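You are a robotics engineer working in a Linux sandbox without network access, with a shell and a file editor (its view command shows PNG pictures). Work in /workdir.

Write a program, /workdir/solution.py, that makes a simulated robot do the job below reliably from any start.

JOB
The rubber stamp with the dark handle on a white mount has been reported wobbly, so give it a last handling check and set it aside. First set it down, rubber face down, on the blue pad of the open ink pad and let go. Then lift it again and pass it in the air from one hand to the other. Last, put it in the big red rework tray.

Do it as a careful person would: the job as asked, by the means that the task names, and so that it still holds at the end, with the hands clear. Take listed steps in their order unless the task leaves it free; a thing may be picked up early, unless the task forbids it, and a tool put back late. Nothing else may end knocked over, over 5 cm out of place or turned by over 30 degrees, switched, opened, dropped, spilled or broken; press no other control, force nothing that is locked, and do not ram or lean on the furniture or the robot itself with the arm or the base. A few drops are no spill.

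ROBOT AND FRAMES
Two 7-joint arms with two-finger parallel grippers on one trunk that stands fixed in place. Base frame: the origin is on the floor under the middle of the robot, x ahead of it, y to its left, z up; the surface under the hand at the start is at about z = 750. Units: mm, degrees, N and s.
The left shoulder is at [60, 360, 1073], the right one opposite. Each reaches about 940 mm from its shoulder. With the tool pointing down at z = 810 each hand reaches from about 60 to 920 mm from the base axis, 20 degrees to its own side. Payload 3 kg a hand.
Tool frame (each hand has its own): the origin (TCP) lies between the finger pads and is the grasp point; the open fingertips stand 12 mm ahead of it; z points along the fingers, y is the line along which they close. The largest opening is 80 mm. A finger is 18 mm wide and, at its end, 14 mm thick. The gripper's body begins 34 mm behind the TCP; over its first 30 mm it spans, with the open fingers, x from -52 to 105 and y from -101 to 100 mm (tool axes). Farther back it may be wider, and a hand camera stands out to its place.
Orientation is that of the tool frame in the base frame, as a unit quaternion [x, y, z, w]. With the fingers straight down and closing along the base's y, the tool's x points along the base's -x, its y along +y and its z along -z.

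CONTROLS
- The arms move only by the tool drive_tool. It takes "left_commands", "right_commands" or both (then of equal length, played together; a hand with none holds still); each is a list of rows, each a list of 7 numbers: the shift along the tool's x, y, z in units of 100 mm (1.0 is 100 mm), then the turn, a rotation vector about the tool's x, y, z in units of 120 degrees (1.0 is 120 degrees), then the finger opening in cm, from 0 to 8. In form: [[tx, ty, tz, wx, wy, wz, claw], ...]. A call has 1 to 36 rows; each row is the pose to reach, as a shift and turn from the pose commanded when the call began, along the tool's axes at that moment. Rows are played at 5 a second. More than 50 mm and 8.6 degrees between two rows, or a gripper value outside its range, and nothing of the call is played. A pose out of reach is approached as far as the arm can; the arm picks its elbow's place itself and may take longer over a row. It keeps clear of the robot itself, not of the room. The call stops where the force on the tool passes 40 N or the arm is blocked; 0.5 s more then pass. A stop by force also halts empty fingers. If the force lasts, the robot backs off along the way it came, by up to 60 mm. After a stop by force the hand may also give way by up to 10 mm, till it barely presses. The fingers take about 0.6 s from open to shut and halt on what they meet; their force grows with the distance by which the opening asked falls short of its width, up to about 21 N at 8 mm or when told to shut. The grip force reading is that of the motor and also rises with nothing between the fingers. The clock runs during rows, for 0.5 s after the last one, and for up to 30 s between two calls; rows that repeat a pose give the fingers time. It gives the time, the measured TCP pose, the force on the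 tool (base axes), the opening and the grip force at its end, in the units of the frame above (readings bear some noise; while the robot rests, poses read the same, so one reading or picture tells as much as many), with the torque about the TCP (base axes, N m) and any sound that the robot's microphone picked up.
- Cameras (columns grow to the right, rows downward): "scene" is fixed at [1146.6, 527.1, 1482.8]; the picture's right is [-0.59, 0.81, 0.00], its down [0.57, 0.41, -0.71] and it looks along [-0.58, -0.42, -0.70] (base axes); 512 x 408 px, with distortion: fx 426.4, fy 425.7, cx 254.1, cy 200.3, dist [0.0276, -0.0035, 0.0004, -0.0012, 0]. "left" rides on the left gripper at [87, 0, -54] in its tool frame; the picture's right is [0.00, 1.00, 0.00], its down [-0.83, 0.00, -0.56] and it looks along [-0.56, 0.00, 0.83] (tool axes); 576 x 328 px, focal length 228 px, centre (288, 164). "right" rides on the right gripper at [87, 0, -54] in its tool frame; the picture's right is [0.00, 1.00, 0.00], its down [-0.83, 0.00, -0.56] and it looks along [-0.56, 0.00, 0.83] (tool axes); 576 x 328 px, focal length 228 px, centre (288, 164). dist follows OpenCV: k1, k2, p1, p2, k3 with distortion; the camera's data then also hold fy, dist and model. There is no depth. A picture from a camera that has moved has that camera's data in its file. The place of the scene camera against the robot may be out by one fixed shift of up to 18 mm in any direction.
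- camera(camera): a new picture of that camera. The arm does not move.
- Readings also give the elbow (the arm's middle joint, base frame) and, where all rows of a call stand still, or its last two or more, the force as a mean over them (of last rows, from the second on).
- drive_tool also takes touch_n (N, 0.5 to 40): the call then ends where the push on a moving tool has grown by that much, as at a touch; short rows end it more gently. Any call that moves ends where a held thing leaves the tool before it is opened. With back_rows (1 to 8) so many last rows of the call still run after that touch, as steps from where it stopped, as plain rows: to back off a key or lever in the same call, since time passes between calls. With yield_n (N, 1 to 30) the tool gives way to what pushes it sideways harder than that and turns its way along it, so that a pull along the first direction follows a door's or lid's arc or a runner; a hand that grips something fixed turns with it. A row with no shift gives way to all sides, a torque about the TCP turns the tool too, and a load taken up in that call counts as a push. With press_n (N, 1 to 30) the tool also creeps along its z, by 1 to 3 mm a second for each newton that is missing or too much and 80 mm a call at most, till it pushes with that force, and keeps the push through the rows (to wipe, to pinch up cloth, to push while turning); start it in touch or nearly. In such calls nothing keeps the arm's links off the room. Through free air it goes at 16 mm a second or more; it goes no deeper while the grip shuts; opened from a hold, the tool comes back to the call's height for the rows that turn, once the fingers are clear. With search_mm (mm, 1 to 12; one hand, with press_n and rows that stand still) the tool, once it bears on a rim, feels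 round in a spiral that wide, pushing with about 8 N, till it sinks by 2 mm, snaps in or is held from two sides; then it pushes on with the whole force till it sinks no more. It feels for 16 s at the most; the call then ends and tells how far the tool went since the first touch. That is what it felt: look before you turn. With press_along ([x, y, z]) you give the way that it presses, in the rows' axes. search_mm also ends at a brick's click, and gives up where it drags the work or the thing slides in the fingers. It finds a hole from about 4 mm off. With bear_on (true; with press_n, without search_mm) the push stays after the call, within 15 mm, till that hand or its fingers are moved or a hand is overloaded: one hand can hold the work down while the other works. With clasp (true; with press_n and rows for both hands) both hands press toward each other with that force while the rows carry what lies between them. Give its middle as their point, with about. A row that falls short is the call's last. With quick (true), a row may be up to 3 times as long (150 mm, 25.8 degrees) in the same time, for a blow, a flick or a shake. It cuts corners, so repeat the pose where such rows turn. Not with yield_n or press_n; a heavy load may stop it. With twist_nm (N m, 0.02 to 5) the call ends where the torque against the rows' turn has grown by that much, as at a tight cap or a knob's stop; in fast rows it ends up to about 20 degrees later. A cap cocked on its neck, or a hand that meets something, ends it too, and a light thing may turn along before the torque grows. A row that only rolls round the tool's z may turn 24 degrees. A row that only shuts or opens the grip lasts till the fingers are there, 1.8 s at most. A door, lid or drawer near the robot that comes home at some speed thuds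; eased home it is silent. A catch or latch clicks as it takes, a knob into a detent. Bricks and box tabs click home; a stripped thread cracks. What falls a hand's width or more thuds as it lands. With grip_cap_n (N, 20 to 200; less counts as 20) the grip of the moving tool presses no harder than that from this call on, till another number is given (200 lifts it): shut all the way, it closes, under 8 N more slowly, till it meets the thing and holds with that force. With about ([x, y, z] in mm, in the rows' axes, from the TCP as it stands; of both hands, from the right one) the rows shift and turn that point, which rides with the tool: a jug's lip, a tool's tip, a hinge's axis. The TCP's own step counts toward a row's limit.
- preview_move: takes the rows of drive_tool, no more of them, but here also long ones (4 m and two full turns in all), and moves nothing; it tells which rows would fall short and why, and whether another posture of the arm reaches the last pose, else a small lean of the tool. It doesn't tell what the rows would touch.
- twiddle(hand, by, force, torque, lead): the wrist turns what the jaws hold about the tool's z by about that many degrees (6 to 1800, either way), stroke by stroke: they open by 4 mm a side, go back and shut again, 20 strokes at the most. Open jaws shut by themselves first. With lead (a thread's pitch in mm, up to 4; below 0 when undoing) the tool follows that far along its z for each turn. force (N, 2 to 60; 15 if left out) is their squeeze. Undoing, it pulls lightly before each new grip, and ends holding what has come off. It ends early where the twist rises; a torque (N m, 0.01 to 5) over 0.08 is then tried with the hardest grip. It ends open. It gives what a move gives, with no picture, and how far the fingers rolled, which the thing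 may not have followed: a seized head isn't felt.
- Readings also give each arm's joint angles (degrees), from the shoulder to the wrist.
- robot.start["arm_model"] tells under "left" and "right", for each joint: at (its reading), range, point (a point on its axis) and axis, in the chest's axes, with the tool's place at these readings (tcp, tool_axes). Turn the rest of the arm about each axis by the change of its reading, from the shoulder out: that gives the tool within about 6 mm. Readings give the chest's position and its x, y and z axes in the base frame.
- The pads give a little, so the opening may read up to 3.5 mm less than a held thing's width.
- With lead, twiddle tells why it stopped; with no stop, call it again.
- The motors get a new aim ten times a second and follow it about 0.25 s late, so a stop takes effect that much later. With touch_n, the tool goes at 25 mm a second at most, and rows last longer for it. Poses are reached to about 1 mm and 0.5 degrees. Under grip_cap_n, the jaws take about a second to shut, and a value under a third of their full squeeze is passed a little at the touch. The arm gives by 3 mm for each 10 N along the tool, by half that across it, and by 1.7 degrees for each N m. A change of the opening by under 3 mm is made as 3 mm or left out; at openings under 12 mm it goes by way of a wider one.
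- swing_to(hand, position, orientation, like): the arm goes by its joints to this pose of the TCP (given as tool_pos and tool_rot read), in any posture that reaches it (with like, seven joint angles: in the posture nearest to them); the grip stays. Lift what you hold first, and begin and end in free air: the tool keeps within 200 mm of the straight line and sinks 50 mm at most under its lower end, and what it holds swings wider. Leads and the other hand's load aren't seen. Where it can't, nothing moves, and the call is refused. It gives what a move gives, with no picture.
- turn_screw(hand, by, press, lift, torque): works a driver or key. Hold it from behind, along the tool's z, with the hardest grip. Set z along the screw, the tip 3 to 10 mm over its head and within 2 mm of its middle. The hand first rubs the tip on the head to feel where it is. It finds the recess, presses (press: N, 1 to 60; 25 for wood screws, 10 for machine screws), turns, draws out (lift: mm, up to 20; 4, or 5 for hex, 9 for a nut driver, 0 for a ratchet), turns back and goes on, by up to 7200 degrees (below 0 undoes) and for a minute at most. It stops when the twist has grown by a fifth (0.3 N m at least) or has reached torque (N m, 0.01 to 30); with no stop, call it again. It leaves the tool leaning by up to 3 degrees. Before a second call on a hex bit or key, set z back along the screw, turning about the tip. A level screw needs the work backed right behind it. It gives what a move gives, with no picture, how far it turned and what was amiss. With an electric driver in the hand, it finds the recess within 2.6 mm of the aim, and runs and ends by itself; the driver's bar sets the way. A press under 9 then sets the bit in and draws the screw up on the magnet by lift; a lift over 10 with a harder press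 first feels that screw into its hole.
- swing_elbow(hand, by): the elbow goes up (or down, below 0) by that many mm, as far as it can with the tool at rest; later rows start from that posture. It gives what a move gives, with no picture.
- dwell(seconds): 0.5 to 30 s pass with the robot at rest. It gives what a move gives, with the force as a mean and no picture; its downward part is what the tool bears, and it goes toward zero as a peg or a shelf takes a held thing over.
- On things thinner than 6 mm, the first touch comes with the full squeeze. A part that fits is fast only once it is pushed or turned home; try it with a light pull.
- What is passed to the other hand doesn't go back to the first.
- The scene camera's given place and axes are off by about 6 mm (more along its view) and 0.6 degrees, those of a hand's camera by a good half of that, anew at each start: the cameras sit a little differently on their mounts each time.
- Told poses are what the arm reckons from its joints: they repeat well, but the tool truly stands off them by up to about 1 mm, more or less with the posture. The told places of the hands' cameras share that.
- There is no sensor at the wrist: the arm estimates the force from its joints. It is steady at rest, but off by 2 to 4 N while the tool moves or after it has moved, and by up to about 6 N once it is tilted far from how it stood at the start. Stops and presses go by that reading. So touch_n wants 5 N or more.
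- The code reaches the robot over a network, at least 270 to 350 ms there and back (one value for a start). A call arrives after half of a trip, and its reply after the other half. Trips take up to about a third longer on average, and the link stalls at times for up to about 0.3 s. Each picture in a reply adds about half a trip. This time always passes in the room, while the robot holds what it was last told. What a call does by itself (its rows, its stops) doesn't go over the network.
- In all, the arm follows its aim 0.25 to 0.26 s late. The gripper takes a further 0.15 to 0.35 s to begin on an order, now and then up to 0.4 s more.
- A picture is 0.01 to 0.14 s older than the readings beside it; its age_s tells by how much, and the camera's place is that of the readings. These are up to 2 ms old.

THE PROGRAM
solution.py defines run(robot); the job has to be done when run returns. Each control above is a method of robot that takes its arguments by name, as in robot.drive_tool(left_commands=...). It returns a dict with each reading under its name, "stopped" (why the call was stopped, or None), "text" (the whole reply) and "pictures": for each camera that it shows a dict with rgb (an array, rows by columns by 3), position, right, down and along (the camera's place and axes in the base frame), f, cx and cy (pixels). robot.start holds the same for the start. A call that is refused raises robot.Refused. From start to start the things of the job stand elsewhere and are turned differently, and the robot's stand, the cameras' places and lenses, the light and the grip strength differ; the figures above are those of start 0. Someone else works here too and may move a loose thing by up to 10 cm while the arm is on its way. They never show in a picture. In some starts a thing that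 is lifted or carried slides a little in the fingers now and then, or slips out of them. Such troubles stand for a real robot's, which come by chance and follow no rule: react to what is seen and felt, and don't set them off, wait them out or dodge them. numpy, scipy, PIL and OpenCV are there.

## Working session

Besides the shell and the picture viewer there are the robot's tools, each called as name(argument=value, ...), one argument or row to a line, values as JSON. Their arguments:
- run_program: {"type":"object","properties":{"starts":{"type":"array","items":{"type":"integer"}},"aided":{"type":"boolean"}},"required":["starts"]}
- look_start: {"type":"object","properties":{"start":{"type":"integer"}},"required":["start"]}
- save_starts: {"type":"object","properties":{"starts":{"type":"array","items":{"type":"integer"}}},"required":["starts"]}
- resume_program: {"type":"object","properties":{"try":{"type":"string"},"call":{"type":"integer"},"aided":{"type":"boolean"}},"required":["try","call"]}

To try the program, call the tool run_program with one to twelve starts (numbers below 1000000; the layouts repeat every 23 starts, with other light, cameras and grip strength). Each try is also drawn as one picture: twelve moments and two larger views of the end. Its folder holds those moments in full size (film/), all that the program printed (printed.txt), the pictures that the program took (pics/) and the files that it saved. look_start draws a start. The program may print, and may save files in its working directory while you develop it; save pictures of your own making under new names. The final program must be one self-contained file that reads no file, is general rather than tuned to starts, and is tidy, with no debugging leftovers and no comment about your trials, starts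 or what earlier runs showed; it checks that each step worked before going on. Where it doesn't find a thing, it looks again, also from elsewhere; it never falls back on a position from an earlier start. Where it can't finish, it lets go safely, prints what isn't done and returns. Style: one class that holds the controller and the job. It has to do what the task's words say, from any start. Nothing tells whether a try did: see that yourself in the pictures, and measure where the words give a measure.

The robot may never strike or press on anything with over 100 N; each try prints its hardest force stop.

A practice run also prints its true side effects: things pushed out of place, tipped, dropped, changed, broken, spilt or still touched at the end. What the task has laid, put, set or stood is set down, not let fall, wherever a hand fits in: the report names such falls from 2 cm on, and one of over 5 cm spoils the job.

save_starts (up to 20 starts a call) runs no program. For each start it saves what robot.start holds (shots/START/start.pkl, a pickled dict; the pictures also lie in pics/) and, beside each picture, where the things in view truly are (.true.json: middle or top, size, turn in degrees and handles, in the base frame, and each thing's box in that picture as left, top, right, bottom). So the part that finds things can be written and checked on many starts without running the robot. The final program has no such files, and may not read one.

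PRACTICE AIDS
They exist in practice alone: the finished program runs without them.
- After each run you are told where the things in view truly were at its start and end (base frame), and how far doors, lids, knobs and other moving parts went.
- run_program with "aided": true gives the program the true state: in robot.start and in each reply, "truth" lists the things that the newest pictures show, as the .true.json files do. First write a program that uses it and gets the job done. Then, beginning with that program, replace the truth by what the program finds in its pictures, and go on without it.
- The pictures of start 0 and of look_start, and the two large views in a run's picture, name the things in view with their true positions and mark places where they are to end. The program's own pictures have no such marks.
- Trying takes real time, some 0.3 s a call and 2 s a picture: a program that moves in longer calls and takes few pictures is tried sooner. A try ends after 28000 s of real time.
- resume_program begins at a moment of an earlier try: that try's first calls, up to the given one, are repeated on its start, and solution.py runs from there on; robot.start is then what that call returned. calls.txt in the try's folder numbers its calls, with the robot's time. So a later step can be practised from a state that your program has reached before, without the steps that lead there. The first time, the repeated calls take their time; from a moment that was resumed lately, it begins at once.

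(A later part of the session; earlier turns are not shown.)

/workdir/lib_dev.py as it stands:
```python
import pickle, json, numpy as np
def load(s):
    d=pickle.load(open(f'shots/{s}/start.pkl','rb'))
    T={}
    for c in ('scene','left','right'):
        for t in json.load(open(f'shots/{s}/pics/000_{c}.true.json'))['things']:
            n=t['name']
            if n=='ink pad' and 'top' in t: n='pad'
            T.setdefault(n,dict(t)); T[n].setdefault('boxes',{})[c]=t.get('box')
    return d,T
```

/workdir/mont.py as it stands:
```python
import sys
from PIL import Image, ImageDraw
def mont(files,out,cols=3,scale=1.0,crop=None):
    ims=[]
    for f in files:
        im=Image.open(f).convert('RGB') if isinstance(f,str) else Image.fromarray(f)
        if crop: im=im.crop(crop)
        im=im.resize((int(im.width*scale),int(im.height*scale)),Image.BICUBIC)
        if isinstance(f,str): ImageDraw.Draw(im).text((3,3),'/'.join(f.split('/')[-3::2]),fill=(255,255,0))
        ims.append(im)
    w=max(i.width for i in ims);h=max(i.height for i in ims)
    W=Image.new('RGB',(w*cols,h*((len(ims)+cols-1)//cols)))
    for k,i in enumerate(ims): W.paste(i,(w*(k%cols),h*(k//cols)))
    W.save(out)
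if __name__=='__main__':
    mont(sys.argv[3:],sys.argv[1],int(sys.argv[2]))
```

```bash
cd /workdir; cat > vis.py <<'E'
import cv2
import numpy as np
from scipy.spatial.transform import Rotation as Rot

TABLE = 750.0
CAMERA_MOUNT = np.array([87.0, 0.0, -54.0])

# The stamp's frame: origin in the middle of the rubber face, x along the mount, z up the handle.
HALF_LENGTH, HALF_WIDTH, RUBBER_TOP, MOUNT_TOP = 29.0, 13.5, 2.5, 18.5
NECK = [(MOUNT_TOP, 7.5), (37.0, 6.0)]  # (height, radius)
KNOB = [(37.0, 6.0), (58.0, 13.0), (74.0, 8.6)]
KNOB_MIDDLE = np.array([0.0, 0.0, 59.0])


def unit(v):
    return np.asarray(v, float) / np.linalg.norm(v, axis=-1, keepdims=True)


def turn(axis, degrees):
    return Rot.from_euler(axis, degrees, degrees=True).as_matrix()


def frame(position=(0, 0, 0), rotation=np.eye(3)):
    pose = np.eye(4)
    pose[:3, :3], pose[:3, 3] = rotation, position
    return pose


def apply(pose, points):
    return np.asarray(points, float) @ pose[:3, :3].T + pose[:3, 3]


def block(xs, ys, zs):
    return np.array([[x, y, z] for x in xs for y in ys for z in zs], float)


def lathe(profile):
    a = np.linspace(0, 2 * np.pi, 24, endpoint=False)
    return np.concatenate([np.c_[r * np.cos(a), r * np.sin(a), np.full(24, z)] for z, r in profile])


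def make_parts():
    return {
    "knob": lathe(KNOB),
    "neck": lathe(NECK),
    "mount": block((-HALF_LENGTH, HALF_LENGTH), (-HALF_WIDTH, HALF_WIDTH), (RUBBER_TOP, MOUNT_TOP)),
    "rubber": block((1 - HALF_LENGTH, HALF_LENGTH - 1), (1 - HALF_WIDTH, HALF_WIDTH - 1), (0, RUBBER_TOP)),
}
PARTS = make_parts()


def project(view, points):
    """Pixels (column, row) at which a view shows base-frame points."""
    d = np.asarray(points, float) - view["position"]
    z = np.maximum(d @ view["along"], 1.0)
    x, y = d @ view["right"] / z, d @ view["down"] / z
    if view.get("dist") is not None:
        k1, k2, p1, p2, k3 = view["dist"][:5]
        r2 = np.minimum(x * x + y * y, 2.0)
        k = 1 + r2 * (k1 + r2 * (k2 + r2 * k3))
        x, y = (x * k + 2 * p1 * x * y + p2 * (r2 + 2 * x * x),
                y * k + p1 * (r2 + 2 * y * y) + 2 * p2 * x * y)
    pixels = np.stack([view["cx"] + view["f"] * x, view["cy"] + view.get("fy", view["f"]) * y], -1)
    return np.clip(pixels - 0.5, -1e4, 1e4)


def sample(image, pixels):
    """Image values at a two-dimensional array of pixels; zero outside the picture."""
    p = np.asarray(pixels, np.float32)
    return cv2.remap(image, p[..., 0], p[..., 1], cv2.INTER_LINEAR)


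def camera_offset(rgb_view, opening):
    """Where a hand camera truly sits on its mount, from where it sees the two dark finger pads."""
    corners = np.array([[8.6, 3, 10.2], [8.6, 10, 10.2], [8.6, 10, -5.3],
                        [8.6, 8.6, -5.3], [-8.6, 8.6, -5.3], [-8.6, 3, -5.3]]) + [0, opening / 2, 0]
    starts, ends = corners[[0, 1, 3, 4]], corners[[1, 2, 4, 5]]
    points = np.concatenate([np.linspace(a + 0.2 * (b - a), a + 0.8 * (b - a), 8) for a, b in zip(starts, ends)])
    ahead = points + np.repeat(ends - starts, 8, 0) / 100
    points, ahead = (np.concatenate([p, p * [1, -1, 1]]) for p in (points, ahead))
    tangent = unit(project(rgb_view, ahead) - project(rgb_view, points))
    outward = tangent[:, ::-1] * [1, -1] * np.sign(points[:, 1:2])
    grey = cv2.GaussianBlur(rgb_view["rgb"].astype(np.float32).mean(2), (0, 0), 0.8)
    best, grid = np.zeros(3), block(*[np.linspace(-10, 10, 21)] * 3)
    for scale in (1, 0.1):
        shifts = best + grid * scale
        pixels = project(rgb_view, points - shifts[:, None])
        step = sample(grey, pixels + outward) - sample(grey, pixels - outward)
        scores = np.sqrt(np.maximum(step, 0) + 4).mean(1)
        best = shifts[scores.argmax()]
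    return best, scores.max()
E
cat > data.py <<'E'
import pickle,glob
from vis import *
import vis
from lib_dev import load
def offset(v,p,R,w):
    t=dict(v,position=CAMERA_MOUNT,**{k:R.T@v[k] for k in ('right','down','along')})
    return camera_offset(t,w)
def dataset():
    out=[]
    for f in sorted(glob.glob('runs/006_*/log.pkl')):
        L=pickle.load(open(f,'rb')); e=L[0]
        off,sc=offset(e['view'],*e['pose'],e['width'])
        ep=0
        for e in L[1:]:
            if e['tag']=='survey' and e['cam']=='right': ep+=1
            v=dict(e['view']); p,R=e['pose']
            v['told']=v['position']
            if e['cam']!='scene': v['position']=p+R@(CAMERA_MOUNT+off); v['tool']=frame(p,R); v['opening']=e['width']
            t=[t for t in e['truth'] if t['name']=='rubber stamp']
            out.append(dict(run=f.split('/')[1],ep=ep,tag=e['tag'],cam=e['cam'],view=v,st=t[0] if t else None,off=off,truth=e['truth']))
    for s in range(40):
        d,T=load(s)
        for c in ('left','right','scene'):
            v=dict(d['pictures'][c]); v['told']=v['position']; off=None
            if c!='scene':
                p=np.array(d[c+'_tool_pos']);R=Rot.from_quat(d[c+'_tool_rot']).as_matrix()
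                off,sc=offset(v,p,R,d[c+'_grip_width']); v['position']=p+R@(CAMERA_MOUNT+off); v['tool']=frame(p,R); v['opening']=80
            out.append(dict(run=f's{s}',ep=0,tag='start',cam=c,view=v,st=T['rubber stamp'] if c in T['rubber stamp']['boxes'] else None,off=off,truth=T))
    return out
if __name__=='__main__':
    D=dataset(); pickle.dump(D,open('D.pkl','wb')); print(len(D))
    from collections import Counter
    print(sorted(Counter((e['st']['tilt'],e['st']['centre'][2]) for e in D if e['tag']=='above' and e['st']).items()))
    for e in [e for e in D if e['run']=='006_start4' and e['cam']=='right'][:9]:
        v=e['view']; print(e['tag'],np.round(v['tool'][:3,:3].T@(v['told']-v['tool'][:3,3]),1),end='; ')
    from mont import mont
    ims=[]
    for e in [e for e in D if e['tag']=='near' and e['st']][::3][:40]:
        u=project(e['view'],e['st']['centre']); im=cv2.getRectSubPix(e['view']['rgb'],(110,110),tuple(u)); ims.append(im)
    mont(ims,'pics/a.png',10,1.6)
E
python3 data.py
```

```text
456
[((0, 787.0), 9), ((48, 783.0), 1), ((72, 773.0), 1), ((73, 772.0), 1), ((74, 772.0), 1), ((89, 763.0), 17), ((92, 778.0), 1), ((95, 765.0), 1), ((95, 766.0), 1), ((97, 780.0), 1), ((99, 767.0), 1), ((109, 771.0), 1), ((109, 772.0), 1), ((110, 771.0), 4), ((124, 778.0), 1)]
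survey [ 86.9   1.3 -54.6]; near [ 85.2  -0.3 -54.2]; near [ 85.7  -0.2 -53.6]; near [ 85.8   0.2 -54.2]; above [ 86.2   0.6 -54. ]; held [ 86.2   0.6 -54.1]; held [ 85.9  -1.7 -54.5]; survey [ 85.9   0.3 -54.3]; near [ 85.7   0.5 -53.8]; 
```

View /workdir/pics/a.png

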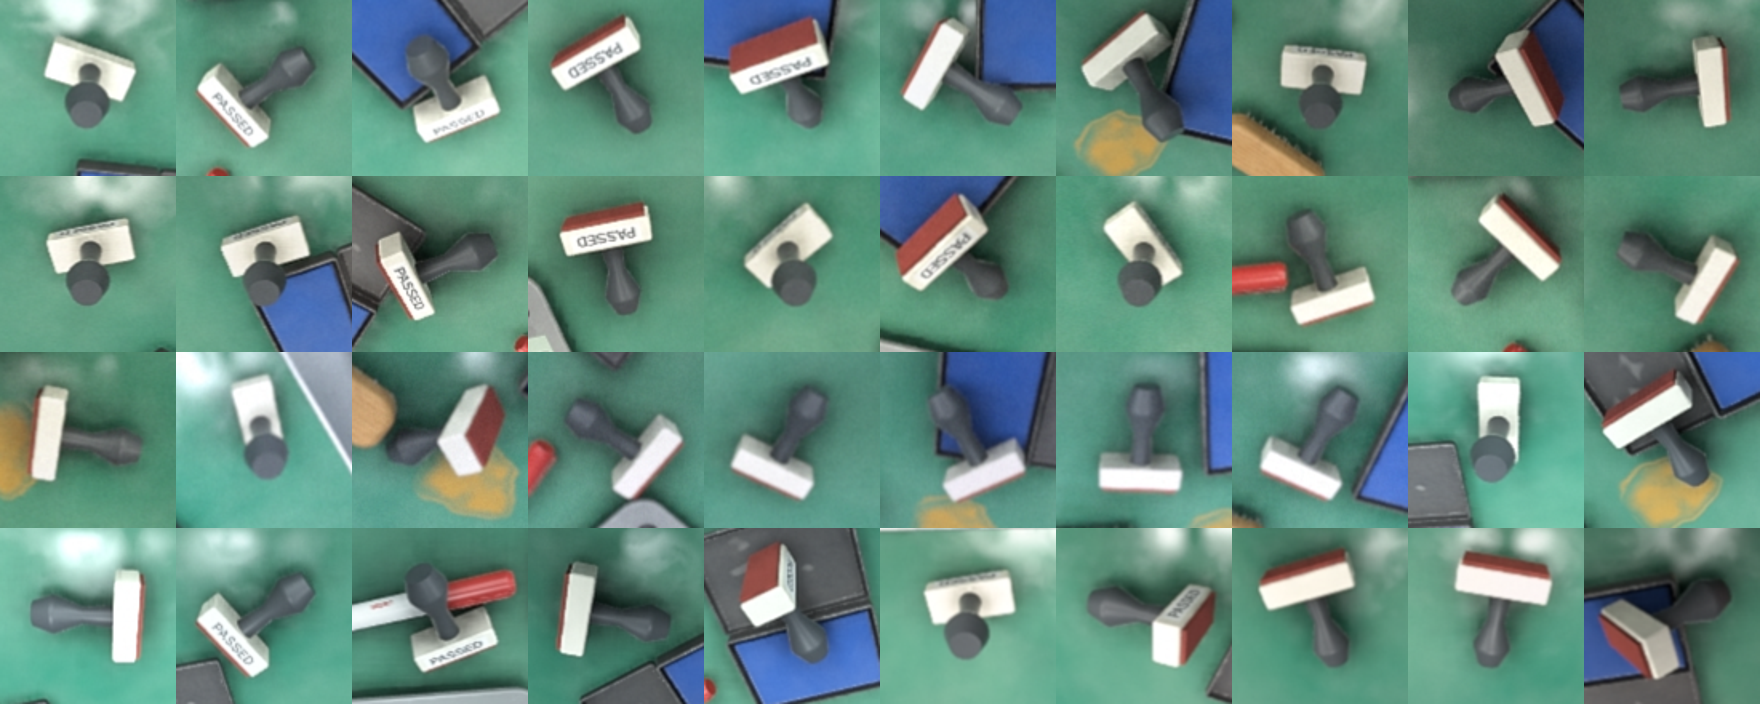

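```bash
cd /workdir; cat > stats.py <<'E'
import pickle
from vis import *
D=pickle.load(open('D.pkl','rb'))
def hull(v,pose,k): 
    m=np.zeros(v['rgb'].shape[:2],np.uint8); cv2.fillConvexPoly(m,cv2.convexHull(np.round(project(v,apply(pose,PARTS[k]))*16).astype(np.int32)),1,shift=4); return m
rows={'handle':[],'mount':[],'ring':[]}
for e in D:
    st=e['st']; v=e['view']
    if not st or e['cam']=='scene' or st['tilt']!=0 or e['tag']=='held': continue
    pose=frame([*st['centre'][:2],st['foot_top_z'][0]],turn('z',st['yaw']))
    H=hull(v,pose,'knob')|hull(v,pose,'neck'); M=hull(v,pose,'mount')&(1-H)
    k=np.ones((5,5),np.uint8)
    ring=cv2.dilate(H|M,k,iterations=4)&(1-cv2.dilate(H|M,k))
    for n,m in (('handle',cv2.erode(H,k)),('mount',cv2.erode(M,k)),('ring',ring)):
        px=v['rgb'][m>0].astype(float)
        if len(px)>10:
            px=px[np.random.randint(len(px),size=200)]
            l=px.mean(1); rows[n].append(np.c_[l,(px[:,1]-px[:,0])/(l+25),(px[:,2]-px[:,1])/(l+25)])
for n,r in rows.items():
    r=np.concatenate(r); print(n,len(r)); print(np.percentile(r,[1,5,25,50,75,95,99],axis=0).T.round(2))
E
python3 stats.py
```

```text
handle 16400
[[ 4.2000e+01  5.2670e+01  6.8670e+01  8.3000e+01  9.5670e+01  1.2333e+02
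   1.4300e+02]
 [ 0.0000e+00  2.0000e-02  5.0000e-02  7.0000e-02  9.0000e-02  1.4000e-01
   1.8000e-01]
 [-1.1000e-01 -6.0000e-02 -1.0000e-02  1.0000e-02  3.0000e-02  7.0000e-02
   9.0000e-02]]
mount 17800
[[ 8.1990e+01  1.0767e+02  1.8933e+02  2.2233e+02  2.4533e+02  2.5467e+02
   2.5500e+02]
 [-3.0000e-02 -2.0000e-02 -1.0000e-02  0.0000e+00  2.0000e-02  9.0000e-02
   1.3000e-01]
 [-1.7000e-01 -1.0000e-01 -7.0000e-02 -5.0000e-02 -2.0000e-02  0.0000e+00
   0.0000e+00]]
ring 18000
[[ 6.0670e+01  7.7330e+01  1.0033e+02  1.2033e+02  1.4000e+02  1.9800e+02
   2.3367e+02]
 [-1.6000e-01  4.0000e-02  2.9000e-01  3.8000e-01  4.2000e-01  4.8000e-01
   5.2000e-01]
 [-3.3000e-01 -2.2000e-01 -1.8000e-01 -1.6000e-01 -1.2000e-01 -3.0000e-02
   3.1000e-01]]
```

```bash
cd /workdir; cat >> vis.py <<'E'


def soft(x):
    return 0.5 + 0.5 * np.tanh(x / 2)


def prepare(view):
    """Adds to a view the maps that tell how much each pixel looks like each part of the stamp."""
    rgb = cv2.GaussianBlur(view["rgb"].astype(np.float32), (0, 0), 0.5)
    light = rgb.mean(2)
    green, blue = (rgb[..., 1] - rgb[..., 0]) / (light + 25), (rgb[..., 2] - rgb[..., 1]) / (light + 25)
    dark = soft((0.17 - np.hypot(green - 0.05, blue - 0.02)) / 0.025) * soft((150 - light) / 12)
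    pale = soft((0.16 - np.hypot(green + 0.01, blue + 0.04)) / 0.025) * (0.3 + 0.7 * soft((light - 120) / 15))
    rubber = np.maximum(soft((-green - 0.12) / 0.04), soft((blue - 0.2) / 0.05)) * soft((140 - light) / 12)
    view["looks"] = np.dstack([dark, pale, np.maximum(rubber, 0.5 * dark)]).astype(np.float32)
    view["tone"] = np.dstack([np.log(light + 25), 1.5 * green, 1.5 * blue]).astype(np.float32)
    view["clear"] = np.ones(light.shape, np.float32)
    view["clear"][[0, 1, -2, -1]] = view["clear"][:, [0, 1, -2, -1]] = 0
    if "tool" in view:
        hide_hand(view, view["tool"], view["opening"])
    return view


def hide_hand(view, tool, opening):
    """Marks the pixels of a view that a gripper's fingers cover."""
    for side in (1, -1):
        tip = block((-10, 10), side * (opening / 2 + np.array([-1, 15])), (-7, 12))
        shank = np.r_[block((-11, 11), side * (opening / 2 + np.array([8, 16])), (-6,)),
                      block((-12, 12), side * (opening / 2 + np.array([0, 30])), (-34,))]
        for part in (tip, shank):
            hull = cv2.convexHull(project(view, apply(tool, part)).round().astype(np.int32))
            cv2.fillConvexPoly(view["clear"], hull, 0)


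def outline(view, pose, spacing=3.0):
    """The stamp's visible outline: points in its own frame, their pixels, outward normals and kinds
    (0 handle, 1 mount, 2 rubber)."""
    eye = (view["position"] - pose[:3, 3]) @ pose[:3, :3]
    rims, walls = {}, {}
    for name, corners in PARTS.items():
        pixels = project(view, apply(pose, corners))
        ring = cv2.convexHull(pixels.astype(np.float32), returnPoints=False)[:, 0]
        ring = np.append(ring, ring[0])
        sides = np.diff(pixels[ring], axis=0)
        normals = unit(sides[:, ::-1] * [1, -1] + 1e-9)
        run = np.r_[0, np.cumsum(np.linalg.norm(np.diff(corners[ring], axis=0), axis=1))]
        at = np.arange(spacing / 2, run[-1], spacing)
        side = np.searchsorted(run, at) - 1
        share = ((at - run[side]) / np.diff(run)[side])[:, None]
        rims[name] = corners[ring[side]] * (1 - share) + corners[ring[side + 1]] * share, normals[side]
        walls[name] = normals, (normals * pixels[ring[:-1]]).sum(1)
    hidden_by = {"knob": ["neck"], "neck": ["knob"], "mount": [], "rubber": []}
    if eye[2] > MOUNT_TOP:
        hidden_by["mount"] = hidden_by["rubber"] = ["knob", "neck"]
    else:
        hidden_by["knob"], hidden_by["neck"] = ["neck", "mount"], ["knob", "mount"]
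    if eye[2] > -15:
        del rims["rubber"]
    else:
        hidden_by["mount"] = ["rubber"]
    found = []
    for name, (points, normals) in rims.items():
        pixels = project(view, apply(pose, points))
        keep = np.ones(len(points), bool)
        for other in hidden_by[name]:
            margin = 2.0 if other == "rubber" else 0.3
            keep &= (pixels @ walls[other][0].T - walls[other][1]).max(1) > margin
        kind = {"mount": 1, "rubber": 2}.get(name, 0)
        found.append((points[keep], pixels[keep], normals[keep], np.full(keep.sum(), kind)))
    return [np.concatenate(column) for column in zip(*found)]


def pixels_per_mm(view, point):
    return view["f"] / max((point - view["position"]) @ view["along"], 30.0)


def edges(view, pixels, normals, kinds, reach):
    """For each outline pixel: how far along its normal the fitting edge lies, how clear it is, and
    whether the place is in sight at all."""
    steps = np.arange(-np.ceil(reach) - 2, np.ceil(reach) + 2.1, 0.5)
    lines = pixels[:, None] + steps[:, None] * normals[:, None]
    tone, clear = sample(view["tone"], lines), sample(view["clear"], lines)
    like = sample(view["looks"], lines)[np.arange(len(kinds)), :, kinds]
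    jump = np.linalg.norm(tone[:, 6:-2] - tone[:, 2:-6], axis=2)
    inside, outside = like[:, :-8], like[:, 8:]
    strength = jump / (jump + 0.15) * np.sqrt(inside) * (1 - 0.5 * outside * inside)
    strength *= np.minimum(clear[:, :-8], clear[:, 8:])
    steps = steps[4:-4]
    weighted = strength * np.exp(-0.5 * (steps / reach) ** 2)
    rows, best = np.arange(len(kinds)), weighted.argmax(1)
    near = jump ** 3 * (np.abs(steps - steps[best][:, None]) <= 1.0) + 1e-12
    in_sight = clear[:, len(clear[0]) // 2 - 4:len(clear[0]) // 2 + 5].min(1) > 0.5
    return (near * steps).sum(1) / near.sum(1), weighted[rows, best] * in_sight, in_sight


def likeness(view, pose, slack=1.0):
    """How well a view shows the stamp in this pose (0 to 1), and the share of it that is in sight."""
    points, pixels, normals, kinds = outline(view, pose, 4.0)
    scale = pixels_per_mm(view, apply(pose, (0, 0, 35)))
    _, strength, seen = edges(view, pixels, normals, kinds, max(1.0, slack * scale))
    depth = np.where(kinds == 0, 4.0, 3.5)[:, None] * scale
    body = sample(view["looks"], (pixels - depth * normals)[None])[0]
    filled = np.where(kinds == 0, body[:, 0], np.where(kinds == 1, body[:, 1], body[:, 1:].max(1)))
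    score = 1.0
    for part in (seen & (kinds == 0), seen & (kinds > 0)):
        count = part.sum() + 2
        score *= np.sqrt(strength[part].sum() / count * filled[part].sum() / count)
    return score, seen.mean()


def refine(views, pose, stiffness=(0.02, 0.02, 0.02, 1.0, 1.0, 1.0), reaches=(5, 4, 3, 2, 1.5, 1.5)):
    """Moves a pose till its outline lies on the edges in all views. The stiffness holds back shifts along
    (per mm) and turns about (per radian) the base axes."""
    total = np.zeros(6)
    stiffness = np.asarray(stiffness, float)
    for reach in reaches:
        middle = apply(pose, (0, 0, 30))
        rows, wanted = [np.diag(stiffness)], [-stiffness * total]
        for view in views:
            points, pixels, normals, kinds = outline(view, pose)
            span = max(1.2, reach * pixels_per_mm(view, middle))
            offset, strength, _ = edges(view, pixels, normals, kinds, span)
            world = apply(pose, points)
            slope = ((project(view, world[:, None] + np.eye(3)) - pixels[:, None]) * normals[:, None]).sum(2)
            weight = strength / np.sqrt(1 + (2 * offset / span) ** 2)
            rows.append(np.c_[slope, np.cross(world - middle, slope)] * weight[:, None])
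            wanted.append(offset * weight)
        step = np.linalg.lstsq(np.concatenate(rows), np.concatenate(wanted), rcond=None)[0]
        total += step
        rotation = Rot.from_rotvec(step[3:]).as_matrix()
        pose = frame(middle + step[:3] + rotation @ (pose[:3, 3] - middle), rotation @ pose[:3, :3])
    return pose
E
cat > shape.py <<'E'
import pickle,vis
from vis import *
from mont import mont
from scipy.optimize import least_squares
D=pickle.load(open('D.pkl','rb'))
from collections import defaultdict
G=defaultdict(list)
for e in D:
    if e['st'] and e['cam']!='scene' and e['tag'] in('near','above') and e['st']['tilt'] in (0,89): G[e['run'],e['ep']].append(e)
items=[]
for k,es in G.items():
    st=es[0]['st']; vs=[prepare(e['view']) for e in es]
    if st['tilt']==0: c=[turn('z',st['yaw'])]
    else: c=[turn('z',st['yaw'])@turn('x',a) for a in (89,-89)]
    P=[frame(np.array(st['centre'])-R[:,2]*37,R) for R in c]
    p=max(P,key=lambda p:likeness(vs[0],p,3)[0]); items.append([vs,p,p,k])
def setshape(x):
    vis.HALF_LENGTH,vis.HALF_WIDTH,vis.RUBBER_TOP,vis.MOUNT_TOP=x[:4]
    vis.NECK=[(x[3],x[4]),(x[5],x[6])]; vis.KNOB=[(x[5],x[6]),(x[7],x[8]),(74,x[9])]
    vis.PARTS.update(vis.make_parts())
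x=np.array([29,13.5,2.5,18.5,7.5,37,6,58,13,8.6])
def cost():
    c=0
    for vs,p,_,_ in items:
        for v in vs:
            pt,px,n,k=outline(v,p,2.); o,s,seen=edges(v,px,n,k,2.); c+=(s*np.minimum(o*o,2)).sum()/s.sum()
    return c/sum(len(i[0]) for i in items)
for it in range(5):
    setshape(x)
    for i in items: i[1]=refine(i[0],i[1])
    for j in range(10):
        d=.6 if j in(5,7) else .3; cs=[]
        for s in(-d,0,d):
            y=x.copy();y[j]+=s;setshape(y);cs.append(cost())
        a=cs[0]+cs[2]-2*cs[1]; x[j]+=np.clip((cs[0]-cs[2])/(2*a)*d,-2*d,2*d) if a>0 else d*(np.argmin(cs)-1)
    print(x.round(2),cs[1])
setshape(x)
ims=[];E=[]
for vs,p,p0,k in items:
    E.append([*(apply(p,(0,0,37))-apply(p0,(0,0,37))),*Rot.from_matrix(p[:3,:3]@p0[:3,:3].T).as_rotvec(degrees=True),min(likeness(v,p)[0] for v in vs)])
    v=vs[-1];u=project(v,apply(p,(0,0,37))).round(); im=cv2.resize(cv2.getRectSubPix(v['rgb'],(111,111),tuple(u)),None,fx=3,fy=3,interpolation=cv2.INTER_CUBIC)
    for q in outline(v,p)[1]: cv2.circle(im,tuple(((q-u+55.5)*3).astype(int)),1,(255,0,255),-1)
    ims.append(im)
np.set_printoptions(suppress=True,linewidth=150)
E=np.array(E);print(E.mean(0).round(2),E.std(0).round(2),np.abs(E).max(0).round(1),E[:,-1].min())
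mont(ims[:10],'pics/a.png',5)
E
time python3 shape.py
```

```text
[28.91 13.02  2.47 18.53  7.7  38.17  6.22 59.2  13.55  8.48] 0.2585834701460399
[28.93 12.95  2.47 18.55  7.64 39.16  6.42 59.45 13.48  8.45] 0.24336353726900678
[28.94 12.91  2.49 18.57  7.58 39.33  6.54 59.61 13.47  8.48] 0.24267694649536292
[28.95 12.9   2.51 18.59  7.56 39.58  6.56 59.61 13.48  8.5 ] 0.24200777936097573
[28.96 12.89  2.52 18.6   7.55 39.67  6.58 59.59 13.48  8.51] 0.24160274454405342
[-0.06 -0.21 -0.34 -0.07 -0.06 -0.2   0.5 ] [0.47 0.51 0.46 0.72 0.61 0.49 0.11] [1.  1.1 1.1 2.  1.2 1.2 0.6] 8.269981945898682e-05
real	0m17.152s
user	0m16.537s
sys	0m0.743s
```

View /workdir/pics/a.png

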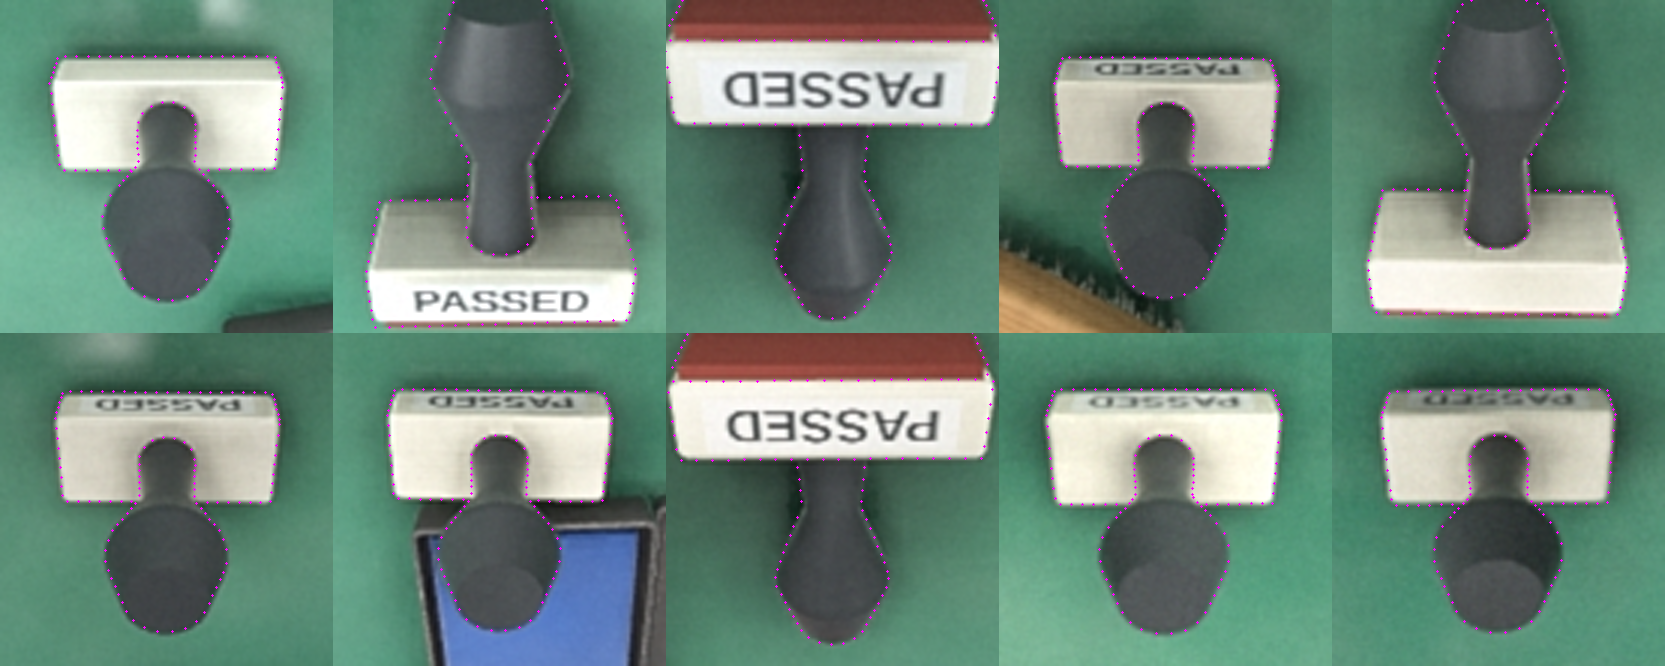

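```bash
cd /workdir; python3 - <<'E'
s=open('vis.py').read()
s=s.replace("29.0, 13.5, 2.5, 18.5","29.0, 13.0, 2.5, 18.5").replace("(37.0, 6.0)]  #","(39.5, 6.5)]  #").replace("[(37.0, 6.0), (58.0, 13.0), (74.0, 8.6)]","[(39.5, 6.5), (59.5, 13.5), (74.0, 8.5)]").replace("[0.0, 0.0, 59.0]","[0.0, 0.0, 59.5]")
s=s.replace('''def make_parts():
    return {
''','''PARTS = {
''').replace('''}
PARTS = make_parts()''','''}
CORNERS = np.concatenate(list(PARTS.values()))''')
s+='''

def plane_grid(area, step, height):
    (x0, x1), (y0, y1) = area
    x, y = np.meshgrid(np.arange(x0, x1, step), np.arange(y0, y1, step), indexing="ij")
    return np.dstack([x, y, np.full(x.shape, height)])


def around(point, radius):
    return (point[0] - radius, point[0] + radius), (point[1] - radius, point[1] + radius)


def circle(radius, count):
    a = np.linspace(0, 2 * np.pi, count, endpoint=False)
    return radius * np.c_[np.cos(a), np.sin(a), np.zeros(count)]


def resting_attitudes():
    """Standing, on its side, on its end, and leaning on something, each in all headings."""
    leans = [(np.eye(3), 180), (turn("x", 90), 360), (turn("y", 110), 360),
             (turn("x", 60), 360), (turn("x", 115), 360)]
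    return [turn("z", yaw) @ lean for lean, span in leans for yaw in range(0, span, 15)]


def stamp_candidates(view, area, count):
    """Poses at which a view may show the stamp, best first, as (likeness, pose)."""
    dark, pale, rubber = cv2.split(view["looks"] * view["clear"][..., None])
    solid = np.maximum(pale, 0.6 * np.maximum(dark, rubber))
    spots = plane_grid(area, 3.0, TABLE + 45).reshape(-1, 3)
    spots = spots[sample(dark, project(view, spots).reshape(-1, len(np.arange(*area[1], 3.0)), 2)).ravel() > 0.4]
    spots = spots[:30000]
    if not len(spots):
        return []
    core = sample(dark, project(view, spots[:, None] + circle(7, 6))).mean(1)
    halo = sample(dark, project(view, spots[:, None] + circle(21, 10))).mean(1)
    beside = sample(pale, project(view, spots[:, None] + np.r_[circle(22, 10), circle(48, 20)])).max(1)
    merit = core * (1.3 - halo) * (0.3 + beside)
    order = np.argsort(-merit)[:500]
    spots, merit = spots[order], merit[order]
    stem = block((0,), (0,), (26, 34, 42, 50, 68))
    body = block((-23, -12, 12, 23), (-7, 7), (7, 14))
    rays = spots - view["position"]
    guesses = []
    for rotation in resting_attitudes():
        mount = PARTS["mount"] @ rotation.T
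        rim = mount + unit((mount - mount.mean(0)) * [1, 1, 0] + 1e-6) * 9
        height = TABLE + 5 - (CORNERS @ rotation[2]).min() + KNOB_MIDDLE @ rotation[2]
        knobs = view["position"] + rays * ((height - view["position"][2]) / rays[:, 2])[:, None]
        origins = (knobs - rotation @ KNOB_MIDDLE)[:, None]
        scores = (merit * (0.2 + sample(dark, project(view, origins + stem @ rotation.T)).mean(1))
                  * sample(solid, project(view, origins + body @ rotation.T)).mean(1) ** 2
                  * (1.3 - sample(solid, project(view, origins + rim)).mean(1)))
        for _ in range(3):
            best = scores.argmax()
            guesses.append((scores[best], frame(origins[best, 0], rotation), spots[best]))
            scores[np.linalg.norm(spots - spots[best], axis=1) < 30] = 0
    guesses.sort(key=lambda guess: -guess[0])
    tried, found = [], []
    for score, pose, spot in guesses:
        if score <= 0 or len(tried) >= 6 * count:
            break
        if sum(np.linalg.norm(spot - other) < 30 for other in tried) < 6:
            tried.append(spot)
            pose = refine([view], pose, (0.02, 0.02, 0.15, 4, 4, 1))
            found.append((likeness(view, pose)[0], pose))
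    return sorted(found, key=lambda item: -item[0])
'''
open('vis.py','w').write(s)
E
cat > ev.py <<'E'
import pickle,time,sys
from vis import *
from mont import mont
from multiprocessing import Pool
D=pickle.load(open('D.pkl','rb'))
def one(i):
    e=D[i]; v=prepare(dict(e['view'])); st=e['st']; t=time.time()
    area=((230,950),(-620,250)) if e['tag'] in('survey','start') else around(st['centre'],130)
    c=stamp_candidates(v,area,4)
    good=[(s,p) for s,p in c if st and np.linalg.norm(project(v,apply(p,(0,0,37)))-project(v,st['centre']))/pixels_per_mm(v,np.array(st['centre']))<(22 if e['cam']=='scene' else 12)]
    bad=[s for s,p in c if not st or np.linalg.norm(project(v,apply(p,(0,0,37)))-project(v,st['centre']))/pixels_per_mm(v,np.array(st['centre']))>35]
    err=None
    if good:
        p=good[0][1]; err=[np.linalg.norm(apply(p,(0,0,37))-st['centre']),abs(np.degrees(np.arccos(p[2,2]))-st['tilt']),abs((np.degrees(np.arctan2(p[1,0],p[0,0]))-st['yaw']+90)%180-90) if abs(p[2,0])<.8 else 0]
    return i,(good[0][0] if good else 0),max(bad,default=0),err,time.time()-t,(c[0][1] if c else None)
if __name__=='__main__':
    cv2.setNumThreads(1)
    idx=[i for i,e in enumerate(D) if e['tag']!='held' and (e['st'] or e['tag'] in('survey','start'))]
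    with Pool(2) as P: R=P.map(one,idx)
    np.set_printoptions(suppress=True,linewidth=150,precision=2)
    ims=[]
    for name,f in (('near',lambda e:e['tag'] in('near','above')),('survey',lambda e:e['tag']=='survey' and e['cam']!='scene'),('start',lambda e:e['tag']=='start' and e['cam']!='scene'),('scene',lambda e:e['cam']=='scene')):
        r=[x for x in R if f(D[x[0]])]; w=[x for x in r if D[x[0]]['st']]
        print(name,len(r),len(w),'good',np.percentile([x[1] for x in w],[0,5,10,25,50]),'bad',np.percentile([x[2] for x in r],[50,90,99,100]),'top',sum(x[1]>x[2] for x in w),'t',np.mean([x[4] for x in r]).round(1))
        print('   err',np.percentile([x[3] for x in w if x[3]],[50,90,100],axis=0).T.tolist().__repr__()[:0],np.percentile([x[3] for x in w if x[3]],[50,90,100],axis=0).T.round(1).tolist())
        for x in sorted(w,key=lambda x:x[1]-x[2])[:10]:
            e=D[x[0]];v=e['view'];u=project(v,e['st']['centre']).round(); n=111 if name=='near' else 55; k=222/n
            im=cv2.resize(cv2.getRectSubPix(v['rgb'],(n,n),tuple(u)),(222,222),interpolation=cv2.INTER_CUBIC)
            if x[5] is not None:
                for q in outline(v,x[5])[1]: cv2.circle(im,tuple(((q-u+n/2)*k).astype(int)),1,(255,0,255),-1)
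            cv2.putText(im,f'{x[0]} {x[1]:.2f} {x[2]:.2f}',(2,14),0,.5,(255,255,0),1); ims.append(im)
    mont(ims,'pics/a.png',10,.8)
E
OMP_NUM_THREADS=1 python3 ev.py
```

```text
near 168 168 good [0.24 0.45 0.49 0.54 0.58] bad [0.18 0.23 0.28 0.32] top 168 t 0.3
   err  [[1.4, 3.5, 26.2], [0.7, 1.8, 14.0], [0.4, 1.1, 88.1]]
survey 42 42 good [0.   0.44 0.48 0.51 0.55] bad [0.23 0.27 0.3  0.3 ] top 40 t 0.3
   err  [[4.1, 10.0, 15.2], [2.1, 23.7, 27.1], [0.5, 2.0, 5.5]]
start 80 80 good [0. 0. 0. 0. 0.] bad [0.24 0.3  0.37 0.38] top 33 t 0.2
   err  [[2.5, 4.9, 6.9], [0.8, 2.4, 5.7], [0.9, 3.4, 10.5]]
scene 82 82 good [0.   0.   0.   0.19 0.36] bad [0.28 0.33 0.37 0.4 ] top 55 t 0.3
   err  [[20.0, 29.0, 39.6], [3.2, 33.6, 63.3], [4.5, 36.0, 83.3]]
```

View /workdir/pics/a.png

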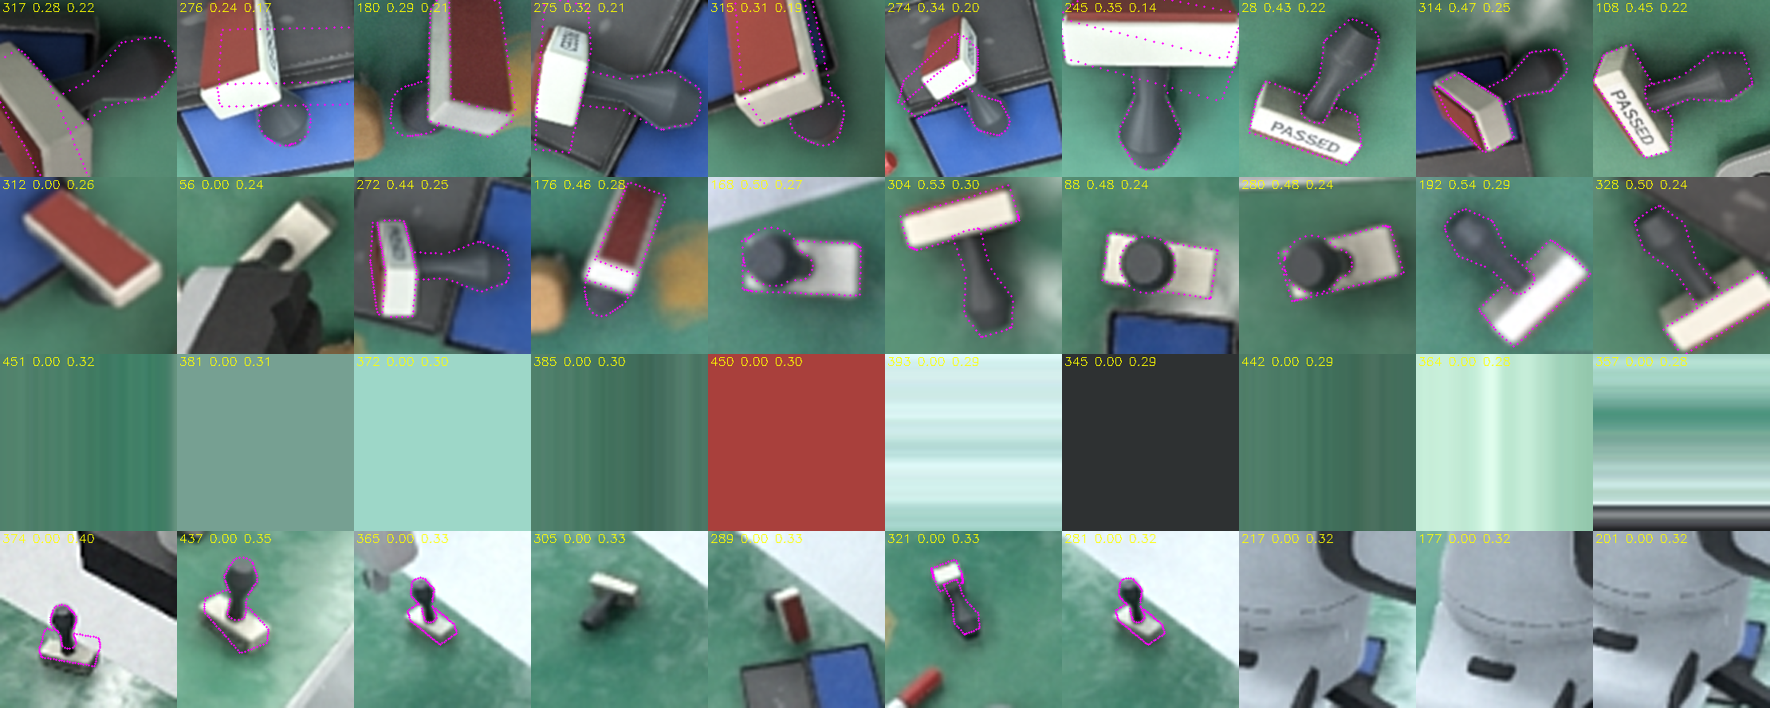

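```bash
cd /workdir; python3 - <<'E'
s=open('vis.py').read()
s=s.replace('''    view["clear"] = np.ones''','''    view["bench"] = ((green > 0.13) & (blue < -0.03) & (light > 45)).astype(np.float32)
    view["ink pad"] = (blue > 0.2) & (blue > 0.9 * green) & (light > 45)
    view["tray"] = (green < -0.17) & (blue > -0.2)
    view["clear"] = np.ones''')
s=s.replace('''

def unit(v)''','''
# Half length, half width, and the heights above the bench that the coloured part spans.
BOXES = {"ink pad": (48.0, 29.0, (14.0,)), "tray": (200.0, 150.0, (70.0, 35.0, 0.0))}
BENCH = (230, 950), (-620, 620)


def unit(v)''',1)
s=s.replace("import numpy as np\n","import numpy as np\nfrom scipy.optimize import minimize\n")
s+='''

def outside_box(pose, half_sizes, points):
    """How far points lie outside a level rectangle; below zero inside it."""
    local = np.abs((points[..., :2] - pose[:2, 3]) @ pose[:2, :2])
    return np.maximum(local[..., 0] - half_sizes[0], local[..., 1] - half_sizes[1])


def fit_box(view, name, guess=None):
    """Fits the pad's blue rectangle or the tray's red box to a view.
    Gives (overlap with the colour, share in sight, pose), or None."""
    length, width, heights = BOXES[name]
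    stride = 2 if name == "ink pad" else 4
    _, patches = cv2.connectedComponents(view[name].astype(np.uint8))
    rows, columns = np.nonzero(view["clear"][::stride, ::stride] > 0.5)
    rows, columns = rows * stride, columns * stride
    rays = (view["along"] + np.outer(columns + 0.5 - view["cx"], view["right"]) / view["f"]
            + np.outer(rows + 0.5 - view["cy"], view["down"]) / view["f"])
    down = unit(rays)[:, 2] < -0.25
    rays, patch = rays[down], patches[rows[down], columns[down]]
    hits = np.array([view["position"] + rays * ((TABLE + h - view["position"][2]) / rays[:, 2:]) for h in heights])
    area = (stride / view["f"]) ** 2 * (hits[0, :, 2] - view["position"][2]) ** 2 / np.abs(rays[:, 2]) ** 3
    corners = block((-length, length), (-width, width), (0,))
    best = None
    for label in np.nonzero(np.bincount(patch, area)[1:] > 0.6 * length * width)[0] + 1:
        middle, _, angle = cv2.minAreaRect(hits[0, patch == label, :2].astype(np.float32))
        if not all(low < value < high for value, (low, high) in zip(middle, BENCH)):
            continue
        near = np.linalg.norm(hits[0, :, :2] - middle, axis=1) < 2.5 * length
        points, coloured = hits[:, near], patch[near] > 0
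        vote = (2.0 * coloured - 1) / coloured.sum()

        def pose_of(x):
            return frame((x[0], x[1], TABLE + heights[0]), turn("z", np.degrees(x[2] / length)))

        def cover(x):
            return soft(-outside_box(pose_of(x), (length, width), points).min(0) / (length / 60))

        seeds = [np.array([*middle, np.radians(angle + quarter) * length]) for quarter in (0, 90)]
        if guess is not None:
            seeds.append(np.array([*guess[:2, 3], np.arctan2(guess[1, 0], guess[0, 0]) * length]))
        for seed in seeds:
            fit = minimize(lambda x: 0.02 * np.sum(((x - seed) / length) ** 2) - cover(x) @ vote, seed,
                           method="Nelder-Mead",
                           options={"initial_simplex": seed + np.r_[np.zeros((1, 3)), np.eye(3)] * length / 5,
                                    "xatol": 0.3, "fatol": 1e-3})
            inside, pose = cover(fit.x) > 0.5, pose_of(fit.x)
            overlap = (inside & coloured).sum() / (inside | coloured).sum()
            grid = apply(pose, block(np.linspace(-length, length, 9), np.linspace(-width, width, 7), (0,)))
            in_sight = sample(view["clear"], project(view, grid[None])).mean()
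            if best is None or overlap > best[0]:
                best = overlap, in_sight, pose
    return best
'''
s=s.replace("    corners = block((-length, length), (-width, width), (0,))\n    best = None","    best = None")
open('vis.py','w').write(s)
E
cat > ev2.py <<'E'
import pickle,time,sys
from vis import *
from mont import mont
from multiprocessing import Pool
D=pickle.load(open('D.pkl','rb'))
def truth(e,name):
    T=e['truth']
    if isinstance(T,dict): t=T['pad' if name=='ink pad' else 'rework tray']
    else:
        t=[t for t in T if (t['name']=='ink pad' and 'top' in t if name=='ink pad' else t['name']=='rework tray')]
        if not t: return None
        t=t[0]
    return np.array(t.get('top',t.get('centre'))[:2]),t['yaw']
def one(i):
    e=D[i]; v=prepare(dict(e['view'])); out=[]
    for name in BOXES:
        t0=time.time(); r=fit_box(v,name); t=truth(e,name)
        if r:
            p=r[2]
            out.append((name,i,e['cam']=='scene',r[0],r[1],np.linalg.norm(p[:2,3]-t[0]) if t else 999,abs((np.degrees(np.arctan2(p[1,0],p[0,0]))-t[1]+90)%180-90) if t else 99,time.time()-t0))
    return out
if __name__=='__main__':
    cv2.setNumThreads(1)
    with Pool(2) as P: R=sum(P.map(one,[i for i,e in enumerate(D) if e['tag']!='held']),[])
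    np.set_printoptions(suppress=True,linewidth=150,precision=2)
    for name in BOXES:
        for sc in (False,True):
            r=np.array([x[1:] for x in R if x[0]==name and x[2]==sc],float)
            print(name,'scene' if sc else 'hand',len(r),'t',r[:,-1].mean().round(2))
            for lo,hi in ((.9,1.1),(.8,.9),(.7,.8),(0,.7)):
                for a,b in((.7,1.1),(.35,.7),(0,.35)):
                    q=r[(r[:,2]>=lo)&(r[:,2]<hi)&(r[:,3]>=a)&(r[:,3]<b)]
                    if len(q): print('  iou',lo,'sight',a,'n',len(q),'pos',np.percentile(q[:,4],[50,90,100]),'yaw',np.percentile(q[:,5],[50,100]),int(q[q[:,4].argmax(),0]))
E
OMP_NUM_THREADS=1 python3 ev2.py
```

```text
ink pad hand 264 t 0.03
  iou 0.9 sight 0.7 n 31 pos [3.4  5.21 5.83] yaw [1.05 4.8 ] 28
  iou 0.9 sight 0.35 n 20 pos [2.55 5.03 6.48] yaw [0.79 4.72] 348
  iou 0.9 sight 0 n 9 pos [  3.65 262.67 305.81] yaw [ 0.53 68.6 ] 162
  iou 0.8 sight 0.7 n 130 pos [  3.53   5.19 327.52] yaw [ 0.69 31.64] 29
  iou 0.8 sight 0.35 n 7 pos [ 6.36 12.26 14.6 ] yaw [ 1.7  23.35] 203
  iou 0.8 sight 0 n 4 pos [300.83 679.49 720.52] yaw [33.72 44.1 ] 11
  iou 0.7 sight 0.7 n 26 pos [ 4.76  8.85 14.51] yaw [1.65 6.9 ] 53
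  iou 0.7 sight 0.35 n 3 pos [572.58 663.69 686.46] yaw [33.65 34.63] 51
  iou 0.7 sight 0 n 1 pos [24.92 24.92 24.92] yaw [89.13 89.13] 155
  iou 0 sight 0.7 n 30 pos [468.64 545.95 580.44] yaw [38.06 88.82] 106
  iou 0 sight 0.35 n 3 pos [331.29 347.13 351.09] yaw [49.92 77.36] 109
ink pad scene 82 t 0.02
  iou 0.9 sight 0.7 n 2 pos [13.26 14.26 14.51] yaw [2.53 3.56] 455
  iou 0.8 sight 0.7 n 47 pos [19.35 30.67 43.51] yaw [ 2.26 11.15] 49
  iou 0.7 sight 0.7 n 22 pos [19.09 22.62 37.27] yaw [ 5.03 11.61] 419
  iou 0 sight 0.7 n 10 pos [348.25 360.95 361.73] yaw [68.61 69.32] 209
  iou 0 sight 0.35 n 1 pos [445. 445. 445.] yaw [23.21 23.21] 121
tray hand 134 t 0.07
  iou 0.9 sight 0.7 n 29 pos [3.99 5.64 9.98] yaw [0.35 0.93] 405
  iou 0.9 sight 0.35 n 25 pos [ 4.05  8.68 63.8 ] yaw [ 0.61 89.5 ] 400
  iou 0.9 sight 0 n 37 pos [ 9.06 68.18 76.9 ] yaw [ 0.9  89.95] 442
  iou 0.8 sight 0.35 n 1 pos [6.78 6.78 6.78] yaw [0.44 0.44] 27
  iou 0.8 sight 0 n 28 pos [  9.    50.11 119.4 ] yaw [ 0.45 89.33] 224
  iou 0.7 sight 0.35 n 1 pos [67.71 67.71 67.71] yaw [89.67 89.67] 26
  iou 0.7 sight 0 n 11 pos [ 10.97  88.37 227.42] yaw [ 0.67 89.83] 18
  iou 0 sight 0 n 2 pos [101.9  176.78 195.5 ] yaw [37.59 74.16] 130
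tray scene 82 t 0.04
  iou 0.9 sight 0.7 n 80 pos [13.52 19.93 32.21] yaw [0.48 1.83] 389
  iou 0.8 sight 0.7 n 2 pos [21.37 27.67 29.25] yaw [0.45 0.74] 437
```

```bash
cd /workdir; cat > sz.py <<'E'
from ev2 import *
for name,h in (('ink pad',14),('tray',70)):
    S=[]
    for e in D:
        t=truth(e,name)
        if e['cam']=='scene' or not t or e['tag']=='held': continue
        v=prepare(dict(e['view'])); n=80 if h==14 else 240
        g=apply(frame([*t[0],TABLE+h],turn('z',t[1])),plane_grid(((-n,n),(-n,n)),.5,0))
        px=project(v,g); m=sample(v[name].astype(np.float32),px)>.5; c=sample(v['clear'],px)
        if h==14:
            if c.min()<.5 or not m[n*2,n*2]: continue
            S.append([m[:,n*2].sum()/2,m[n*2].sum()/2])
        else:
            loc=(v['position'][:2]-t[0])@turn('z',t[1])[:2,:2]
            for ax,line,cl in((0,m[:,n*2],c[:,n*2]),(1,m[n*2],c[n*2])):
                for sg in(1,-1):
                    l,k=(line[n*2:],cl[n*2:]) if sg>0 else (line[:n*2][::-1],cl[:n*2][::-1])
                    j=np.nonzero(l)[0]
                    if len(j) and sg*loc[ax]<(200,150)[ax]-20 and j[-1]+6<len(k) and k[j[-1]-5:j[-1]+6].min()>.5: S.append([ax,j[-1]/2])
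    S=np.array(S)
    print(name,np.percentile(S,[25,50,75],axis=0) if h==14 else [np.percentile(S[S[:,0]==a,1],[25,50,75]) for a in(0,1)])
E
python3 sz.py
```

```text
ink pad [[102.    64.25]
 [103.    65.  ]
 [104.    66.5 ]]Traceback (most recent call last):
  File "/workdir/sz.py", line 19, in <module>
    if len(j) and sg*loc[ax]<(200,150)[ax]-20 and j[-1]+6<len(k) and k[j[-1]-5:j[-1]+6].min()>.5: S.append([ax,j[-1]/2])
                                                                     ~~~~~~~~~~~~~~~~~~~~~~^^
    return umr_minimum(a, axis, None, out, keepdims, initial, where)
ValueError: zero-size array to reduction operation minimum which has no identity
```

```bash
cd /workdir; sed -i 's/if len(j) and sg/if len(j) and j[-1]>10 and sg/' sz.py; python3 sz.py; sed -i 's/(48.0, 29.0, (14.0,))/(51.0, 32.0, (14.0,))/' vis.py
```

```text
ink pad [[102.    64.25]
 [103.    65.  ]
 [104.    66.5 ]]
tray [array([201.5, 203. , 204.5]), array([152.5, 153.5, 155. ])]
```

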